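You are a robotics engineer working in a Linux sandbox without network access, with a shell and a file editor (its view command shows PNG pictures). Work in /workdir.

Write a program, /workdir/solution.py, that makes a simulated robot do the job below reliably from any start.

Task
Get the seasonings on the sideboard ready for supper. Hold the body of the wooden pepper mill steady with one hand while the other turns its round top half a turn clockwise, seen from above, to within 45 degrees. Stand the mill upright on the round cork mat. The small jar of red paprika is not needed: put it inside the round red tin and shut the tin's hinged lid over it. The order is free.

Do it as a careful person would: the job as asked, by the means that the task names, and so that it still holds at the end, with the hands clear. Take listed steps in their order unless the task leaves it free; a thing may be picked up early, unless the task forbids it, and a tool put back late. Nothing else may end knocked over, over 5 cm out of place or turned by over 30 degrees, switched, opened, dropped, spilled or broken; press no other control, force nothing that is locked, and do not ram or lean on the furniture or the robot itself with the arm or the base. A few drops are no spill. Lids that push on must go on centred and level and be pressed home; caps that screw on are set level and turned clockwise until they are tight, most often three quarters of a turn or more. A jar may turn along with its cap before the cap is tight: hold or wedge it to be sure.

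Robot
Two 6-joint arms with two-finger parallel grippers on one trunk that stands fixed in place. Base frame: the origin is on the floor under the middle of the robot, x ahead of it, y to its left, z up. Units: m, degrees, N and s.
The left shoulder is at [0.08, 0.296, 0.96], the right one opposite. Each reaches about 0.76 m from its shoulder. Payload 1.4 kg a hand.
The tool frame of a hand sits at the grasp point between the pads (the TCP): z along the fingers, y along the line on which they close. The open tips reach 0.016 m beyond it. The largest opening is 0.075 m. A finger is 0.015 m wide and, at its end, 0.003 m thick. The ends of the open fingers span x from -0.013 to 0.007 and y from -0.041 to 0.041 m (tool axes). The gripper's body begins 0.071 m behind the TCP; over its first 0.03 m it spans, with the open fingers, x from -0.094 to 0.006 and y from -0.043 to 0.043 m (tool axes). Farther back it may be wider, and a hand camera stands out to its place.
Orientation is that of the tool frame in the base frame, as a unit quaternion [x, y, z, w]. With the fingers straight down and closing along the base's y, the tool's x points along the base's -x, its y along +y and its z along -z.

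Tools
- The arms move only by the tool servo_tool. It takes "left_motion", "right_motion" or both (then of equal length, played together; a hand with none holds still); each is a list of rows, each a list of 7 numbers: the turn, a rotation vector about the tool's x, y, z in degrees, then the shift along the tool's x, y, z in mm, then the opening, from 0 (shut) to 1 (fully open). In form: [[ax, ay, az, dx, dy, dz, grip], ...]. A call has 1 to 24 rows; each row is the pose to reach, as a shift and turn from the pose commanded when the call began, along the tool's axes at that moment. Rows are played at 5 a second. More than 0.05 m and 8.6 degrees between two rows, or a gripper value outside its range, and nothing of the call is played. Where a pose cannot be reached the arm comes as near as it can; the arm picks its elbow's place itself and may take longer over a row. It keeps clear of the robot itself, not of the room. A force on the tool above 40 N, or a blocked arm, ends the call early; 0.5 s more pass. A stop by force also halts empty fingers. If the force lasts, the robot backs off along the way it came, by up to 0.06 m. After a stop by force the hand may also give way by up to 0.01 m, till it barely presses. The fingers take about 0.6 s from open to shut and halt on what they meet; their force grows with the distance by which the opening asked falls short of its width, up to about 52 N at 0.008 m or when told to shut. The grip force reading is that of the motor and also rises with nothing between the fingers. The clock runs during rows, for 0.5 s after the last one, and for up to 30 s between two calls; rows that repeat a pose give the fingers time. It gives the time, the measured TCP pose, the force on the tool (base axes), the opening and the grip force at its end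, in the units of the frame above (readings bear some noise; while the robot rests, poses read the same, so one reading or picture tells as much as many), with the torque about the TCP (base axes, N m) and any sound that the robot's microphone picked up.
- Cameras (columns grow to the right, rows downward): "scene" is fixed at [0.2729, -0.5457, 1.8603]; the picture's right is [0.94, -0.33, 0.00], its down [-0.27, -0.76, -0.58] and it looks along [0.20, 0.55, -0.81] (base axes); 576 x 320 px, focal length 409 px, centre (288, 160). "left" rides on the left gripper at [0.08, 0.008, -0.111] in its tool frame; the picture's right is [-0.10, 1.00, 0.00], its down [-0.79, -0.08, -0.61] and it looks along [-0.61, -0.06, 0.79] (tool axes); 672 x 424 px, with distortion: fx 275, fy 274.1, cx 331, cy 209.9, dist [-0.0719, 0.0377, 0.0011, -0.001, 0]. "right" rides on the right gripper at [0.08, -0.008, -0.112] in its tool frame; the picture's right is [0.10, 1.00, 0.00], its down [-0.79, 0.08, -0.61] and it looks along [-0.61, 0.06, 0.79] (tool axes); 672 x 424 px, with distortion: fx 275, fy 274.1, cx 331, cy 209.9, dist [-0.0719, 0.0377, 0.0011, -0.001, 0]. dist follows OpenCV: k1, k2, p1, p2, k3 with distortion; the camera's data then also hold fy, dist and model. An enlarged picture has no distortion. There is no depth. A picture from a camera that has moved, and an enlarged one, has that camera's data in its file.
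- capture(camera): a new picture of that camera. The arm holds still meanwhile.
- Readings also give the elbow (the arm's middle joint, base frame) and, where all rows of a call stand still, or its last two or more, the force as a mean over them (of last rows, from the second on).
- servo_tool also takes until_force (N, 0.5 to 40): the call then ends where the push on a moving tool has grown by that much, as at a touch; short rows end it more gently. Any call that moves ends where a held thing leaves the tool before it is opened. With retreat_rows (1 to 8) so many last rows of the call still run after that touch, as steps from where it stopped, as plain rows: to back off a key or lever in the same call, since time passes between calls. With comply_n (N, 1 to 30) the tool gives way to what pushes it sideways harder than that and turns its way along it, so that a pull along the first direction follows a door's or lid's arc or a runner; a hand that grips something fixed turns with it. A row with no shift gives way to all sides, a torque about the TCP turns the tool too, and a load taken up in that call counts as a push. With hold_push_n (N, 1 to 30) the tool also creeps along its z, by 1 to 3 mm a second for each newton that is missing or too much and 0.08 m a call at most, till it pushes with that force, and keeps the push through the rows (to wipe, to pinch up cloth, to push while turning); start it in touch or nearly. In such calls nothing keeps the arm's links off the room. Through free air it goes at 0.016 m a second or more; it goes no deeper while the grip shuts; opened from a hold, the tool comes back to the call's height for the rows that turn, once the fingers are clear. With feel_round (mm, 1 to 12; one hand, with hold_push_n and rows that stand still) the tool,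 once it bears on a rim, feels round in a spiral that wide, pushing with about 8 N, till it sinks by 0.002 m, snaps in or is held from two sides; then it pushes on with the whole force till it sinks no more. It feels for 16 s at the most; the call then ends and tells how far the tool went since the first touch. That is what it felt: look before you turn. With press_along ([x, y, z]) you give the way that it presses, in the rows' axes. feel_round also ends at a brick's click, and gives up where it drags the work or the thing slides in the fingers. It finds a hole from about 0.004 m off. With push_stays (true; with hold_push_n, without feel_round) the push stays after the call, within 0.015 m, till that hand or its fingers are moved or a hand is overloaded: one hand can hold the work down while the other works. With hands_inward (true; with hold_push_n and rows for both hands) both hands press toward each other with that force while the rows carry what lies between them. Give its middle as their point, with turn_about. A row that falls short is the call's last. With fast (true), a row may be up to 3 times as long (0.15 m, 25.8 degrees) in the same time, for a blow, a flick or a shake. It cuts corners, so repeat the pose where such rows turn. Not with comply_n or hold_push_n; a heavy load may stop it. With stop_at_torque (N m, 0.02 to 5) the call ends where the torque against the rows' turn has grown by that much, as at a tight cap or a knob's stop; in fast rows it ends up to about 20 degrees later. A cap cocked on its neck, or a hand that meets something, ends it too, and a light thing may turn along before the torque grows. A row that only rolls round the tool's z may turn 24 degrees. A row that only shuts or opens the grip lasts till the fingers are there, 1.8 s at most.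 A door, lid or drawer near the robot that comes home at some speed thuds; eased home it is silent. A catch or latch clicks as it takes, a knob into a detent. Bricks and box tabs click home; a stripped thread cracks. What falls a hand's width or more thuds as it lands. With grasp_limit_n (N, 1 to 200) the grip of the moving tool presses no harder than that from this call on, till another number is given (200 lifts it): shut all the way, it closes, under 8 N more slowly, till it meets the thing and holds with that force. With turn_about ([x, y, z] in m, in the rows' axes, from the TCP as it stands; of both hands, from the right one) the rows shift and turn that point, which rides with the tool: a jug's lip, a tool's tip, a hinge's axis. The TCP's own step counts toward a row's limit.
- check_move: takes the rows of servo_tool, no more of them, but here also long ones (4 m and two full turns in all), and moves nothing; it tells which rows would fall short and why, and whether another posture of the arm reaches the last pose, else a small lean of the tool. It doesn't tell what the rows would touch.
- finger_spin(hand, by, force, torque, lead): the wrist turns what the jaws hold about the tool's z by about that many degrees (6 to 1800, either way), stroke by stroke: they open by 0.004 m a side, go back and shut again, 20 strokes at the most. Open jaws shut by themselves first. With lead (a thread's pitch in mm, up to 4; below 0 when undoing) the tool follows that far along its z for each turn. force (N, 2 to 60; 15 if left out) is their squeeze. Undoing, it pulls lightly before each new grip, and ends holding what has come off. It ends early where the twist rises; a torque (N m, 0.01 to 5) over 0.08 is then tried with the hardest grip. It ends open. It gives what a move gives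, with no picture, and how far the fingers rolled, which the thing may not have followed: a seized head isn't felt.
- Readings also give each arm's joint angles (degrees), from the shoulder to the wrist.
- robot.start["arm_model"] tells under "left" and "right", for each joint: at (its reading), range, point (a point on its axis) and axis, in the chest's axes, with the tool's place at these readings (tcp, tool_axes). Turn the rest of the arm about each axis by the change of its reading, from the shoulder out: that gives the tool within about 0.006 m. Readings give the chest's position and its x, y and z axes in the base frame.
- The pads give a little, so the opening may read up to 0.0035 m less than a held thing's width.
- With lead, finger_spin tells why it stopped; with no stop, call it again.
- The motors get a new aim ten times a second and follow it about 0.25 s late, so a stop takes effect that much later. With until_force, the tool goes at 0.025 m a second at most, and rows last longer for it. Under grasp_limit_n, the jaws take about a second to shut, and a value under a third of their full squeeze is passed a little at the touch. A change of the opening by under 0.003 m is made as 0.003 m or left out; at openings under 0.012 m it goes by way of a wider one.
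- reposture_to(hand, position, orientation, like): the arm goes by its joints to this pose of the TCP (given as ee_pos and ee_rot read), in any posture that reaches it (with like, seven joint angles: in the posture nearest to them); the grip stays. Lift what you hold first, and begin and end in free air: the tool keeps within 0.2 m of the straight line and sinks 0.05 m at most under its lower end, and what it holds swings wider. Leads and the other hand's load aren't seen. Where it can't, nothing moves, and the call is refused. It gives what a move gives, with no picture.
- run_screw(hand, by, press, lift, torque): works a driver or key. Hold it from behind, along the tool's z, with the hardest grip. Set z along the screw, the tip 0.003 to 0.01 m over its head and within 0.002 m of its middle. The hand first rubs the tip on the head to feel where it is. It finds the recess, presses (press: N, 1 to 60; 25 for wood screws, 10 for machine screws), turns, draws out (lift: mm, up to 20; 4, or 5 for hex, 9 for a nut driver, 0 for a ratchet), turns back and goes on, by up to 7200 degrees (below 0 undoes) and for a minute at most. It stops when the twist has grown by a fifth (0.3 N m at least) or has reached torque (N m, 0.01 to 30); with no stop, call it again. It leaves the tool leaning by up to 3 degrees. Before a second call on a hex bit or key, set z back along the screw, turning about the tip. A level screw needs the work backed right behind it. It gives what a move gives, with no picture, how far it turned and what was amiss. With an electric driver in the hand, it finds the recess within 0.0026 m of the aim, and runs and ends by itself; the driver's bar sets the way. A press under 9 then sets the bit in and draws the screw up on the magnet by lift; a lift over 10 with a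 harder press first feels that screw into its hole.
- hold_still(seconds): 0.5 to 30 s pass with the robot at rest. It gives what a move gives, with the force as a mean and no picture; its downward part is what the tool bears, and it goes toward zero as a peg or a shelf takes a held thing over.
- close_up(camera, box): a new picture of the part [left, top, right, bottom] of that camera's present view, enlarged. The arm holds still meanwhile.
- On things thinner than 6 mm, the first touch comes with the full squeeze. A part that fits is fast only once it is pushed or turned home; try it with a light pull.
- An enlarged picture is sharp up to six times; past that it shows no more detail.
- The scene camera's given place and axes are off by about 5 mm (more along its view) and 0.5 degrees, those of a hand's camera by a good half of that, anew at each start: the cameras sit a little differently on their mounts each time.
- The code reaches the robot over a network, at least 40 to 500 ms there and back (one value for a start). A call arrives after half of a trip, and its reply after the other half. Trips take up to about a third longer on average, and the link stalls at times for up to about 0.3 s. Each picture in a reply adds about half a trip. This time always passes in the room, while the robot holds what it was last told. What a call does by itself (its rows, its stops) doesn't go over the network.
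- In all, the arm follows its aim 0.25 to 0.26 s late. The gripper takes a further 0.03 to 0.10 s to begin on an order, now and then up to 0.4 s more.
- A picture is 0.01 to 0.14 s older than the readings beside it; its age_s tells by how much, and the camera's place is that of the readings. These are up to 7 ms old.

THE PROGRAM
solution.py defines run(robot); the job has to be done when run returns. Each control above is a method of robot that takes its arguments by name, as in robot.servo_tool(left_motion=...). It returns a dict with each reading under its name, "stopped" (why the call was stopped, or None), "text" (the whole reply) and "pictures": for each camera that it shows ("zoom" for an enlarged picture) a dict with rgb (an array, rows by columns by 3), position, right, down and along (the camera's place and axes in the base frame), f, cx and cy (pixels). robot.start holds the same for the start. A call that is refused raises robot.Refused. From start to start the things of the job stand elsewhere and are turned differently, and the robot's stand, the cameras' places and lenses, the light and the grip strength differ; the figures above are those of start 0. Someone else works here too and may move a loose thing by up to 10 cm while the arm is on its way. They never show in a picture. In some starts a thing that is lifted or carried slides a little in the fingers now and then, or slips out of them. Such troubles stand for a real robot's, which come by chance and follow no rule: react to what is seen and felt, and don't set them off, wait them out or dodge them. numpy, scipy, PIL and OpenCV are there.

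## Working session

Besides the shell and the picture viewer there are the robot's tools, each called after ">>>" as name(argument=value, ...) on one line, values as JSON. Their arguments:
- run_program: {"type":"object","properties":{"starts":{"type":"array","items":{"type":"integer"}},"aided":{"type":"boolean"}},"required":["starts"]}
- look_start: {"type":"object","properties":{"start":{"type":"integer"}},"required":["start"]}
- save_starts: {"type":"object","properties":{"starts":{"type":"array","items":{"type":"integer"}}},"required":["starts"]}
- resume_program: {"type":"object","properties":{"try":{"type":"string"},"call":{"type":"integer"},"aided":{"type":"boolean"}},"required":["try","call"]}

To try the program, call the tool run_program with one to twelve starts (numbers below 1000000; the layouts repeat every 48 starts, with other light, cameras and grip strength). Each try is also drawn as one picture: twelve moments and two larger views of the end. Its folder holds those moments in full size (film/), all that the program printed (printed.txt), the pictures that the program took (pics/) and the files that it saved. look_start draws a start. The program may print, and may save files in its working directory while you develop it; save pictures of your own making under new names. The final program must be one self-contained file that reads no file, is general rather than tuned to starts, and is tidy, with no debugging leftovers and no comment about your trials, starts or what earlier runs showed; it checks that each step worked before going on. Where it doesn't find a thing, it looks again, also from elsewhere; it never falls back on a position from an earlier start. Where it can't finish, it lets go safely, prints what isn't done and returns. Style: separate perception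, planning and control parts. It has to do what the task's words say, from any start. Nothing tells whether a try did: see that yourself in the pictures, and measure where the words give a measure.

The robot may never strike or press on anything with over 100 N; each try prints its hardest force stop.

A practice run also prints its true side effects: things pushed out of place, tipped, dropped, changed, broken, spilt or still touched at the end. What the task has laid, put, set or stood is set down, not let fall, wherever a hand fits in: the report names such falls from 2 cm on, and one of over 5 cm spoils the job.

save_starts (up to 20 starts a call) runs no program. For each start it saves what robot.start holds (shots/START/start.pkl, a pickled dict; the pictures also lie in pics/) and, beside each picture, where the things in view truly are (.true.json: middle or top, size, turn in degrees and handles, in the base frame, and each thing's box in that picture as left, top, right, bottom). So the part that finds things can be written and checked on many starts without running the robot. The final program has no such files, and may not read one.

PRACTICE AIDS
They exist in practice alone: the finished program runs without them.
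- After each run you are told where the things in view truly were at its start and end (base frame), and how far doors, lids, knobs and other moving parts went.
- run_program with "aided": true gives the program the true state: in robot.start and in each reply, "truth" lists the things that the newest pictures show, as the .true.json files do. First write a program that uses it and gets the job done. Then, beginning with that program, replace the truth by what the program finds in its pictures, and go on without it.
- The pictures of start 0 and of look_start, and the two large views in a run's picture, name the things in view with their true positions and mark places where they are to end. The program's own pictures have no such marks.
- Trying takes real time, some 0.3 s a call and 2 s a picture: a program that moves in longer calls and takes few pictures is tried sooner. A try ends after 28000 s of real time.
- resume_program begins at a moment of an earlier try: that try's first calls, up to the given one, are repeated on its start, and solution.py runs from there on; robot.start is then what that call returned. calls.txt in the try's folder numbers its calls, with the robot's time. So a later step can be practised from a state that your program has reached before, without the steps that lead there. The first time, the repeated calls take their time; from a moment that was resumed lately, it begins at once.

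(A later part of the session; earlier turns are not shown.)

View /workdir/dev/v.png

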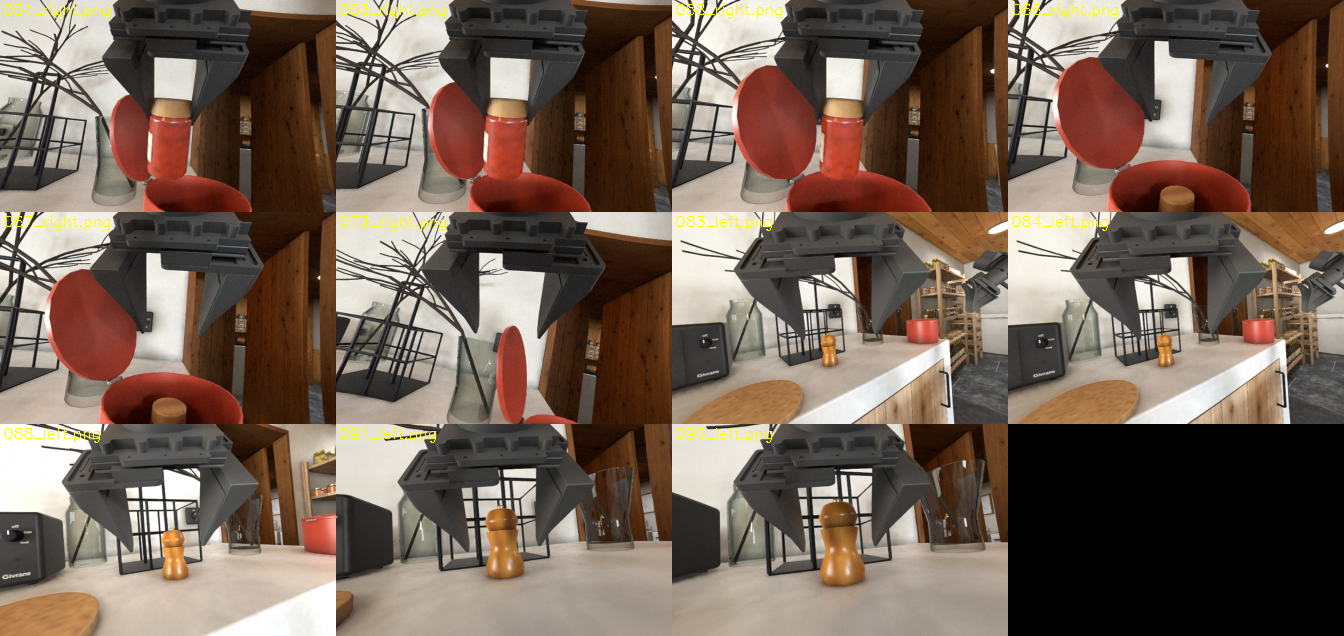

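>>> run_program(starts=[360,361,362,363,364,365,366,367,368,369,370,371], aided=false)

```text
start 360: the program ran to its end; ended at 395 s after 212 calls; force stops 0; side effects: none; picture: runs/029_start360/film.png
truly, at the start (base frame, m): pepper mill middle [0.692, 0.121, 0.963], turned 117.0 degrees; pepper mill top middle [0.692, 0.121, 1.013], turned to -0.0 degrees (shut 0.0, open 360.0); cork trivet middle [0.622, 0.297, 0.937], turned -103.0 degrees; paprika jar middle [0.656, -0.083, 0.967], turned 138.0 degrees; empty biscuits caddy middle [0.618, -0.345, 0.98], turned 110.0 degrees; empty biscuits caddy lid middle [0.527, -0.379, 1.101], turned to 105.0 degrees (shut 0.0, open 105.0)
truly, at the end (base frame, m): pepper mill middle [0.619, 0.295, 0.977], turned 119.0 degrees; pepper mill top middle [0.619, 0.295, 1.027], turned to 172.9 degrees (shut 0.0, open 360.0); cork trivet middle [0.622, 0.297, 0.937], turned -103.0 degrees; empty biscuits caddy middle [0.618, -0.345, 0.98], turned 111.0 degrees; empty biscuits caddy lid middle [0.618, -0.345, 1.036], turned to -0.0 degrees (shut 0.0, open 105.0); wine cooler dial middle [0.565, 0.407, 0.812], turned to 70.0 degrees (shut 0.0, open 140.0); flared glass vase middle [0.8, -0.19, 1.03], turned -90.0 degrees; radio volume dial middle [0.815, 0.452, 1.045], turned to 0.0 degrees (shut 0.0, open 140.0)
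truly, parts that move: pepper mill top turns from 0 (shut) to 360 (open) degrees: -0 at the start, -0.3 to 172.9 on the way, 172.9 at the end; empty biscuits caddy lid turns from 0 (shut) to 105 (open) degrees: 105 at the start, -0 to 105 on the way, -0 at the end; radio volume dial turns from 0 (shut) to 140 (open) degrees: 0 at the start, 0 to 0 on the way, 0 at the end; wine cooler dial turns from 0 (shut) to 140 (open) degrees: 70 at the start, 70 to 70 on the way, 70 at the end
stow_jar: the jar is not where it was
Done.

start 361: the program ran to its end; ended at 246 s after 166 calls; force stops 0; side effects: none; picture: runs/029_start361/film.png
truly, at the start (base frame, m): pepper mill middle [0.557, 0.089, 0.963], turned -139.0 degrees; pepper mill top middle [0.557, 0.089, 1.013], turned to -0.0 degrees (shut 0.0, open 360.0); cork trivet middle [0.616, 0.27, 0.937], turned 88.0 degrees; paprika jar middle [0.519, -0.087, 0.967], turned -55.0 degrees; empty biscuits caddy middle [0.564, -0.228, 0.98], turned 163.0 degrees; empty biscuits caddy lid middle [0.535, -0.321, 1.101], turned to 105.0 degrees (shut 0.0, open 105.0); wine cooler dial middle [0.515, 0.457, 0.812], turned to 70.0 degrees (shut 0.0, open 140.0)
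truly, at the end (base frame, m): pepper mill middle [0.614, 0.269, 0.977], turned -138.0 degrees; pepper mill top middle [0.614, 0.269, 1.027], turned to 174.5 degrees (shut 0.0, open 360.0); cork trivet middle [0.616, 0.27, 0.937], turned 88.0 degrees; paprika jar middle [0.576, -0.225, 0.973], turned -59.0 degrees; empty biscuits caddy middle [0.564, -0.228, 0.98], turned 163.0 degrees; empty biscuits caddy lid middle [0.564, -0.227, 1.036], turned to -0.0 degrees (shut 0.0, open 105.0); wine cooler dial middle [0.515, 0.457, 0.812], turned to 70.0 degrees (shut 0.0, open 140.0); flared glass vase middle [0.75, -0.14, 1.03], turned -90.0 degrees; radio volume dial middle [0.765, 0.502, 1.045], turned to 0.0 degrees (shut 0.0, open 140.0)
truly, parts that move: pepper mill top turns from 0 (shut) to 360 (open) degrees: -0 at the start, -0 to 174.5 on the way, 174.5 at the end; empty biscuits caddy lid turns from 0 (shut) to 105 (open) degrees: 105 at the start, -0 to 105 on the way, -0 at the end; wine cooler dial turns from 0 (shut) to 140 (open) degrees: 70 at the start, 70 to 70 on the way, 70 at the end; radio volume dial turns from 0 (shut) to 140 (open) degrees: 0 at the start, 0 to 0 on the way, 0 at the end
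Done.

start 362: the program ran to its end; ended at 503 s after 224 calls; force stops 0; side effects: none; picture: runs/029_start362/film.png
truly, at the start (base frame, m): pepper mill middle [0.577, 0.137, 0.963], turned -108.0 degrees; pepper mill top middle [0.577, 0.137, 1.013], turned to 0.0 degrees (shut 0.0, open 360.0); cork trivet middle [0.549, 0.328, 0.937], turned -95.0 degrees; paprika jar middle [0.511, 0.031, 0.967], turned 93.0 degrees; empty biscuits caddy middle [0.645, -0.306, 0.98], turned 87.0 degrees; empty biscuits caddy lid middle [0.548, -0.301, 1.101], turned to 105.0 degrees (shut 0.0, open 105.0); flared glass vase middle [0.75, -0.14, 1.03], turned -90.0 degrees
truly, at the end (base frame, m): pepper mill middle [0.547, 0.326, 0.977], turned -109.0 degrees; pepper mill top middle [0.547, 0.326, 1.027], turned to 174.0 degrees (shut 0.0, open 360.0); cork trivet middle [0.549, 0.328, 0.937], turned -95.0 degrees; paprika jar middle [0.632, -0.306, 0.973], turned 100.0 degrees; empty biscuits caddy middle [0.638, -0.307, 0.98], turned 84.0 degrees; empty biscuits caddy lid middle [0.639, -0.307, 1.036], turned to -0.0 degrees (shut 0.0, open 105.0); wine cooler dial middle [0.515, 0.457, 0.812], turned to 70.0 degrees (shut 0.0, open 140.0); flared glass vase middle [0.75, -0.14, 1.03], turned -90.0 degrees; radio volume dial middle [0.765, 0.502, 1.045], turned to 0.0 degrees (shut 0.0, open 140.0)
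truly, parts that move: pepper mill top turns from 0 (shut) to 360 (open) degrees: 0 at the start, -0.3 to 174 on the way, 174 at the end; empty biscuits caddy lid turns from 0 (shut) to 105 (open) degrees: 105 at the start, -0 to 105 on the way, -0 at the end; radio volume dial turns from 0 (shut) to 140 (open) degrees: 0 at the start, 0 to 0 on the way, 0 at the end; wine cooler dial turns from 0 (shut) to 140 (open) degrees: 70 at the start, 70 to 70 on the way, 70 at the end
stow_jar: there is too little room to carry the jar
stow_jar: there is too little room to carry the jar
stow_jar: the right hand has no clear way
shut_lid: something is not where it was
Done.

start 363: the program ran to its end; ended at 297 s after 177 calls; force stops 0; side effects: none; picture: runs/029_start363/film.png
truly, at the start (base frame, m): pepper mill middle [0.564, 0.159, 0.963], turned 88.0 degrees; pepper mill top middle [0.564, 0.159, 1.013], turned to -0.0 degrees (shut 0.0, open 360.0); cork trivet middle [0.594, 0.448, 0.937], turned -64.0 degrees; paprika jar middle [0.618, 0.039, 0.967], turned 103.0 degrees; empty biscuits caddy middle [0.607, -0.255, 0.98], turned -175.0 degrees; empty biscuits caddy lid middle [0.616, -0.352, 1.101], turned to 105.0 degrees (shut 0.0, open 105.0); wine cooler dial middle [0.515, 0.507, 0.812], turned to 70.0 degrees (shut 0.0, open 140.0); flared glass vase middle [0.75, -0.09, 1.03], turned -90.0 degrees
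truly, at the end (base frame, m): pepper mill middle [0.59, 0.447, 0.977], turned 89.0 degrees; pepper mill top middle [0.59, 0.447, 1.027], turned to 174.7 degrees (shut 0.0, open 360.0); cork trivet middle [0.594, 0.448, 0.937], turned -64.0 degrees; empty biscuits caddy middle [0.607, -0.255, 0.98], turned -175.0 degrees; empty biscuits caddy lid middle [0.607, -0.254, 1.036], turned to -0.0 degrees (shut 0.0, open 105.0); wine cooler dial middle [0.515, 0.507, 0.812], turned to 70.0 degrees (shut 0.0, open 140.0); bunch of twigs middle [0.768, 0.219, 1.172], turned -89.0 degrees
truly, parts that move: pepper mill top turns from 0 (shut) to 360 (open) degrees: -0 at the start, -0.2 to 174.7 on the way, 174.7 at the end; empty biscuits caddy lid turns from 0 (shut) to 105 (open) degrees: 105 at the start, -0 to 105 on the way, -0 at the end; wine cooler dial turns from 0 (shut) to 140 (open) degrees: 70 at the start, 70 to 70 on the way, 70 at the end; radio volume dial turns from 0 (shut) to 140 (open) degrees: 0 at the start, 0 to 0 on the way, 0 at the end
Done.

start 364: the program ran to its end; ended at 371 s after 210 calls; force stops 0; side effects: none; picture: runs/029_start364/film.png
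truly, at the start (base frame, m): pepper mill middle [0.597, -0.037, 0.963], turned -34.0 degrees; pepper mill top middle [0.597, -0.037, 1.013], turned to 0.0 degrees (shut 0.0, open 360.0); cork trivet middle [0.592, 0.262, 0.937], turned 178.0 degrees; paprika jar middle [0.585, -0.121, 0.967], turned 129.0 degrees; empty biscuits caddy middle [0.585, -0.308, 0.98], turned 79.0 degrees; empty biscuits caddy lid middle [0.489, -0.29, 1.101], turned to 105.0 degrees (shut 0.0, open 105.0); wine cooler dial middle [0.515, 0.457, 0.812], turned to 70.0 degrees (shut 0.0, open 140.0)
truly, at the end (base frame, m): pepper mill middle [0.587, 0.259, 0.977], turned -30.0 degrees; pepper mill top middle [0.587, 0.259, 1.027], turned to 175.0 degrees (shut 0.0, open 360.0); cork trivet middle [0.592, 0.262, 0.937], turned 178.0 degrees; empty biscuits caddy middle [0.584, -0.308, 0.98], turned 79.0 degrees; empty biscuits caddy lid middle [0.585, -0.309, 1.036], turned to -0.0 degrees (shut 0.0, open 105.0); wine cooler dial middle [0.515, 0.457, 0.812], turned to 70.0 degrees (shut 0.0, open 140.0); radio volume dial middle [0.765, 0.502, 1.045], turned to 0.0 degrees (shut 0.0, open 140.0); flared glass vase middle [0.75, -0.14, 1.03], turned -90.0 degrees
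truly, parts that move: pepper mill top turns from 0 (shut) to 360 (open) degrees: 0 at the start, -0.3 to 175 on the way, 175 at the end; empty biscuits caddy lid turns from 0 (shut) to 105 (open) degrees: 105 at the start, -0 to 105 on the way, -0 at the end; wine cooler dial turns from 0 (shut) to 140 (open) degrees: 70 at the start, 70 to 70 on the way, 70 at the end; radio volume dial turns from 0 (shut) to 140 (open) degrees: 0 at the start, 0 to 0 on the way, 0 at the end
stand_mill: the mill is not where it was
Done.

start 365: the program ran to its end; ended at 341 s after 188 calls; force stops 0; side effects: none; picture: runs/029_start365/film.png
truly, at the start (base frame, m): pepper mill middle [0.602, 0.172, 0.963], turned 21.0 degrees; pepper mill top middle [0.602, 0.172, 1.013], turned to 0.0 degrees (shut 0.0, open 360.0); cork trivet middle [0.576, 0.347, 0.937], turned 66.0 degrees; paprika jar middle [0.63, 0.036, 0.967], turned 101.0 degrees; empty biscuits caddy middle [0.562, -0.232, 0.98], turned 124.0 degrees; empty biscuits caddy lid middle [0.481, -0.286, 1.101], turned to 105.0 degrees (shut 0.0, open 105.0)
truly, at the end (base frame, m): pepper mill middle [0.572, 0.347, 0.977], turned 20.0 degrees; pepper mill top middle [0.572, 0.347, 1.027], turned to 175.0 degrees (shut 0.0, open 360.0); cork trivet middle [0.576, 0.347, 0.937], turned 66.0 degrees; empty biscuits caddy middle [0.562, -0.232, 0.98], turned 124.0 degrees; empty biscuits caddy lid middle [0.562, -0.232, 1.036], turned to -0.0 degrees (shut 0.0, open 105.0); wine cooler dial middle [0.515, 0.457, 0.812], turned to 70.0 degrees (shut 0.0, open 140.0); radio volume dial middle [0.765, 0.502, 1.045], turned to 0.0 degrees (shut 0.0, open 140.0); flared glass vase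 middle [0.75, -0.14, 1.03], turned -90.0 degrees
truly, parts that move: pepper mill top turns from 0 (shut) to 360 (open) degrees: 0 at the start, 0 to 175 on the way, 175 at the end; empty biscuits caddy lid turns from 0 (shut) to 105 (open) degrees: 105 at the start, -0 to 105 on the way, -0 at the end; radio volume dial turns from 0 (shut) to 140 (open) degrees: 0 at the start, 0 to 0 on the way, 0 at the end; wine cooler dial turns from 0 (shut) to 140 (open) degrees: 70 at the start, 70 to 70 on the way, 70 at the end
Done.

start 366: the program ran to its end; ended at 321 s after 206 calls; force stops 0; side effects: none; picture: runs/029_start366/film.png
truly, at the start (base frame, m): pepper mill middle [0.621, 0.16, 0.963], turned -160.0 degrees; pepper mill top middle [0.621, 0.16, 1.013], turned to -0.0 degrees (shut 0.0, open 360.0); cork trivet middle [0.559, 0.391, 0.937], turned -96.0 degrees; paprika jar middle [0.605, 0.083, 0.967], turned -138.0 degrees; empty biscuits caddy middle [0.551, -0.228, 0.98], turned -7.0 degrees; empty biscuits caddy lid middle [0.563, -0.131, 1.101], turned to 105.0 degrees (shut 0.0, open 105.0)
truly, at the end (base frame, m): pepper mill middle [0.557, 0.389, 0.977], turned -160.0 degrees; pepper mill top middle [0.557, 0.389, 1.027], turned to 175.7 degrees (shut 0.0, open 360.0); cork trivet middle [0.559, 0.391, 0.937], turned -97.0 degrees; empty biscuits caddy middle [0.551, -0.228, 0.98], turned -7.0 degrees; empty biscuits caddy lid middle [0.551, -0.229, 1.036], turned to -0.0 degrees (shut 0.0, open 105.0); wine cooler dial middle [0.515, 0.457, 0.812], turned to 70.0 degrees (shut 0.0, open 140.0); flared glass vase middle [0.75, -0.14, 1.03], turned -90.0 degrees; radio volume dial middle [0.765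, 0.502, 1.045], turned to 0.0 degrees (shut 0.0, open 140.0)
truly, parts that move: pepper mill top turns from 0 (shut) to 360 (open) degrees: -0 at the start, -0 to 175.7 on the way, 175.7 at the end; empty biscuits caddy lid turns from 0 (shut) to 105 (open) degrees: 105 at the start, -0 to 105 on the way, -0 at the end; radio volume dial turns from 0 (shut) to 140 (open) degrees: 0 at the start, 0 to 0 on the way, 0 at the end; wine cooler dial turns from 0 (shut) to 140 (open) degrees: 70 at the start, 70 to 70 on the way, 70 at the end
Done.

start 367: the program ran to its end; ended at 326 s after 219 calls; force stops 0; side effects: none; picture: runs/029_start367/film.png
truly, at the start (base frame, m): pepper mill middle [0.718, -0.008, 0.963], turned 30.0 degrees; pepper mill top middle [0.718, -0.008, 1.013], turned to -0.0 degrees (shut 0.0, open 360.0); cork trivet middle [0.615, 0.315, 0.937], turned -26.0 degrees; paprika jar middle [0.627, 0.012, 0.967], turned -4.0 degrees; empty biscuits caddy middle [0.612, -0.28, 0.98], turned -24.0 degrees; empty biscuits caddy lid middle [0.651, -0.191, 1.101], turned to 105.0 degrees (shut 0.0, open 105.0); flared glass vase middle [0.8, -0.14, 1.03], turned -90.0 degrees
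truly, at the end (base frame, m): pepper mill middle [0.617, 0.313, 0.977], turned 34.0 degrees; pepper mill top middle [0.617, 0.313, 1.027], turned to 184.4 degrees (shut 0.0, open 360.0); cork trivet middle [0.615, 0.315, 0.937], turned -26.0 degrees; empty biscuits caddy middle [0.612, -0.28, 0.98], turned -24.0 degrees; empty biscuits caddy lid middle [0.612, -0.281, 1.036], turned to -0.0 degrees (shut 0.0, open 105.0); wine cooler dial middle [0.565, 0.457, 0.812], turned to 70.0 degrees (shut 0.0, open 140.0); flared glass vase middle [0.8, -0.14, 1.03], turned -90.0 degrees; radio volume dial middle [0.815, 0.502, 1.045], turned to 0.0 degrees (shut 0.0, open 140.0)
truly, parts that move: pepper mill top turns from 0 (shut) to 360 (open) degrees: -0 at the start, -0 to 184.4 on the way, 184.4 at the end; empty biscuits caddy lid turns from 0 (shut) to 105 (open) degrees: 105 at the start, -0 to 105 on the way, -0 at the end; radio volume dial turns from 0 (shut) to 140 (open) degrees: 0 at the start, 0 to 0 on the way, 0 at the end; wine cooler dial turns from 0 (shut) to 140 (open) degrees: 70 at the start, 70 to 70 on the way, 70 at the end
Done.

start 368: the program ran to its end; ended at 466 s after 226 calls; force stops 0; side effects: none; picture: runs/029_start368/film.png
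truly, at the start (base frame, m): pepper mill middle [0.529, 0.133, 0.963], turned -110.0 degrees; pepper mill top middle [0.529, 0.133, 1.013], turned to -0.0 degrees (shut 0.0, open 360.0); cork trivet middle [0.572, 0.474, 0.937], turned 66.0 degrees; paprika jar middle [0.654, 0.157, 0.967], turned -12.0 degrees; empty biscuits caddy middle [0.548, -0.186, 0.98], turned -21.0 degrees; empty biscuits caddy lid middle [0.583, -0.095, 1.101], turned to 105.0 degrees (shut 0.0, open 105.0); wine cooler dial middle [0.515, 0.557, 0.812], turned to 70.0 degrees (shut 0.0, open 140.0); wire bottle carrier middle [0.82, 0.275, 1.104], turned -90.0 degrees
truly, at the end (base frame, m): pepper mill middle [0.571, 0.472, 0.977], turned -113.0 degrees; pepper mill top middle [0.571, 0.472, 1.027], turned to 175.9 degrees (shut 0.0, open 360.0); cork trivet middle [0.572, 0.474, 0.937], turned 66.0 degrees; empty biscuits caddy middle [0.548, -0.189, 0.98], turned -20.0 degrees; empty biscuits caddy lid middle [0.548, -0.19, 1.036], turned to -0.0 degrees (shut 0.0, open 105.0); wine cooler dial middle [0.515, 0.557, 0.812], turned to 70.0 degrees (shut 0.0, open 140.0); bunch of twigs middle [0.768, 0.269, 1.172], turned -89.0 degrees
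truly, parts that move: pepper mill top turns from 0 (shut) to 360 (open) degrees: -0 at the start, -0 to 176.1 on the way, 175.9 at the end; empty biscuits caddy lid turns from 0 (shut) to 105 (open) degrees: 105 at the start, -0 to 105 on the way, -0 at the end; wine cooler dial turns from 0 (shut) to 140 (open) degrees: 70 at the start, 70 to 70 on the way, 70 at the end; radio volume dial turns from 0 (shut) to 140 (open) degrees: 0 at the start, 0 to 0 on the way, 0 at the end
stow_jar: the left hand was stopped: stopped in row 7 (left hand): the held thing left the tool; the commanded pose is now the measured one
stow_jar: there is too little room to carry the jar
Done.

start 369: the program ran to its end; ended at 363 s after 198 calls; force stops 0; side effects: none; picture: runs/029_start369/film.png
truly, at the start (base frame, m): pepper mill middle [0.709, 0.039, 0.963], turned -76.0 degrees; pepper mill top middle [0.709, 0.039, 1.013], turned to 0.0 degrees (shut 0.0, open 360.0); cork trivet middle [0.639, 0.285, 0.937], turned -157.0 degrees; paprika jar middle [0.629, 0.042, 0.967], turned 48.0 degrees; empty biscuits caddy middle [0.606, -0.15, 0.98], turned 166.0 degrees; empty biscuits caddy lid middle [0.583, -0.244, 1.101], turned to 105.0 degrees (shut 0.0, open 105.0); wine cooler dial middle [0.565, 0.507, 0.812], turned to 70.0 degrees (shut 0.0, open 140.0)
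truly, at the end (base frame, m): pepper mill middle [0.635, 0.283, 0.977], turned -76.0 degrees; pepper mill top middle [0.635, 0.283, 1.027], turned to 173.0 degrees (shut 0.0, open 360.0); cork trivet middle [0.639, 0.285, 0.937], turned -157.0 degrees; empty biscuits caddy middle [0.606, -0.15, 0.98], turned 166.0 degrees; empty biscuits caddy lid middle [0.606, -0.149, 1.036], turned to -0.0 degrees (shut 0.0, open 105.0); wine cooler dial middle [0.565, 0.507, 0.812], turned to 70.0 degrees (shut 0.0, open 140.0); bunch of twigs middle [0.818, 0.219, 1.172], turned -89.0 degrees
truly, parts that move: pepper mill top turns from 0 (shut) to 360 (open) degrees: 0 at the start, 0 to 173 on the way, 173 at the end; empty biscuits caddy lid turns from 0 (shut) to 105 (open) degrees: 105 at the start, -0 to 105 on the way, -0 at the end; wine cooler dial turns from 0 (shut) to 140 (open) degrees: 70 at the start, 70 to 70 on the way, 70 at the end; radio volume dial turns from 0 (shut) to 140 (open) degrees: 0 at the start, 0 to 0 on the way, 0 at the end
Done.

start 370: the program ran to its end; ended at 271 s after 172 calls; force stops 0; side effects: none; picture: runs/029_start370/film.png
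truly, at the start (base frame, m): pepper mill middle [0.535, 0.061, 0.963], turned -11.0 degrees; pepper mill top middle [0.535, 0.061, 1.013], turned to -0.0 degrees (shut 0.0, open 360.0); cork trivet middle [0.595, 0.318, 0.937], turned 75.0 degrees; paprika jar middle [0.537, -0.077, 0.967], turned -104.0 degrees; empty biscuits caddy middle [0.562, -0.281, 0.98], turned 64.0 degrees; empty biscuits caddy lid middle [0.474, -0.239, 1.101], turned to 105.0 degrees (shut 0.0, open 105.0); wine cooler dial middle [0.515, 0.357, 0.812], turned to 70.0 degrees (shut 0.0, open 140.0); radio volume dial middle [0.765, 0.402, 1.045], turned to 0.0 degrees (shut 0.0, open 140.0)
truly, at the end (base frame, m): pepper mill middle [0.593, 0.317, 0.977], turned -11.0 degrees; pepper mill top middle [0.593, 0.317, 1.027], turned to 175.7 degrees (shut 0.0, open 360.0); cork trivet middle [0.595, 0.318, 0.937], turned 75.0 degrees; empty biscuits caddy middle [0.562, -0.281, 0.98], turned 64.0 degrees; empty biscuits caddy lid middle [0.562, -0.282, 1.036], turned to -0.0 degrees (shut 0.0, open 105.0); wine cooler dial middle [0.515, 0.357, 0.812], turned to 70.0 degrees (shut 0.0, open 140.0); flared glass vase middle [0.75, -0.24, 1.03], turned -90.0 degrees; radio volume dial middle [0.765, 0.402, 1.045], turned to 0.0 degrees (shut 0.0, open 140.0)
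truly, parts that move: pepper mill top turns from 0 (shut) to 360 (open) degrees: -0 at the start, -0.1 to 175.7 on the way, 175.7 at the end; empty biscuits caddy lid turns from 0 (shut) to 105 (open) degrees: 105 at the start, -0 to 105 on the way, -0 at the end; wine cooler dial turns from 0 (shut) to 140 (open) degrees: 70 at the start, 70 to 70 on the way, 70 at the end; radio volume dial turns from 0 (shut) to 140 (open) degrees: 0 at the start, 0 to 0 on the way, 0 at the end
Done.

start 371: the program ran to its end; ended at 306 s after 169 calls; force stops 0; side effects: none; picture: runs/029_start371/film.png
truly, at the start (base frame, m): pepper mill middle [0.525, 0.044, 0.963], turned -10.0 degrees; pepper mill top middle [0.525, 0.044, 1.013], turned to -0.0 degrees (shut 0.0, open 360.0); cork trivet middle [0.561, 0.235, 0.937], turned 98.0 degrees; paprika jar middle [0.503, -0.154, 0.967], turned -122.0 degrees; empty biscuits caddy middle [0.617, -0.358, 0.98], turned -176.0 degrees; empty biscuits caddy lid middle [0.624, -0.455, 1.101], turned to 105.0 degrees (shut 0.0, open 105.0); flared glass vase middle [0.75, -0.19, 1.03], turned -90.0 degrees
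truly, at the end (base frame, m): pepper mill middle [0.561, 0.234, 0.977], turned -9.0 degrees; pepper mill top middle [0.561, 0.234, 1.027], turned to 174.0 degrees (shut 0.0, open 360.0); cork trivet middle [0.561, 0.235, 0.937], turned 98.0 degrees; empty biscuits caddy middle [0.617, -0.358, 0.98], turned -176.0 degrees; empty biscuits caddy lid middle [0.617, -0.357, 1.036], turned to -0.0 degrees (shut 0.0, open 105.0); wine cooler dial middle [0.515, 0.407, 0.812], turned to 70.0 degrees (shut 0.0, open 140.0); flared glass vase middle [0.75, -0.19, 1.03], turned -90.0 degrees; radio volume dial middle [0.765, 0.452, 1.045], turned to 0.0 degrees (shut 0.0, open 140.0)
truly, parts that move: pepper mill top turns from 0 (shut) to 360 (open) degrees: -0 at the start, -0.2 to 174 on the way, 174 at the end; empty biscuits caddy lid turns from 0 (shut) to 105 (open) degrees: 105 at the start, -0 to 105 on the way, -0 at the end; radio volume dial turns from 0 (shut) to 140 (open) degrees: 0 at the start, 0 to 0 on the way, 0 at the end; wine cooler dial turns from 0 (shut) to 140 (open) degrees: 70 at the start, 70 to 70 on the way, 70 at the end
Done.
```

```bash
cd /workdir && python dev/jarcheck.py 029 '{"360":[0.618,-0.345],"361":[0.564,-0.228],"362":[0.64,-0.307],"363":[0.607,-0.255],"364":[0.585,-0.308],"365":[0.562,-0.232],"366":[0.551,-0.228],"367":[0.612,-0.28],"368":[0.548,-0.188],"369":[0.606,-0.15],"370":[0.562,-0.281],"371":[0.617,-0.358]}'
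```

```text
(no output)
```

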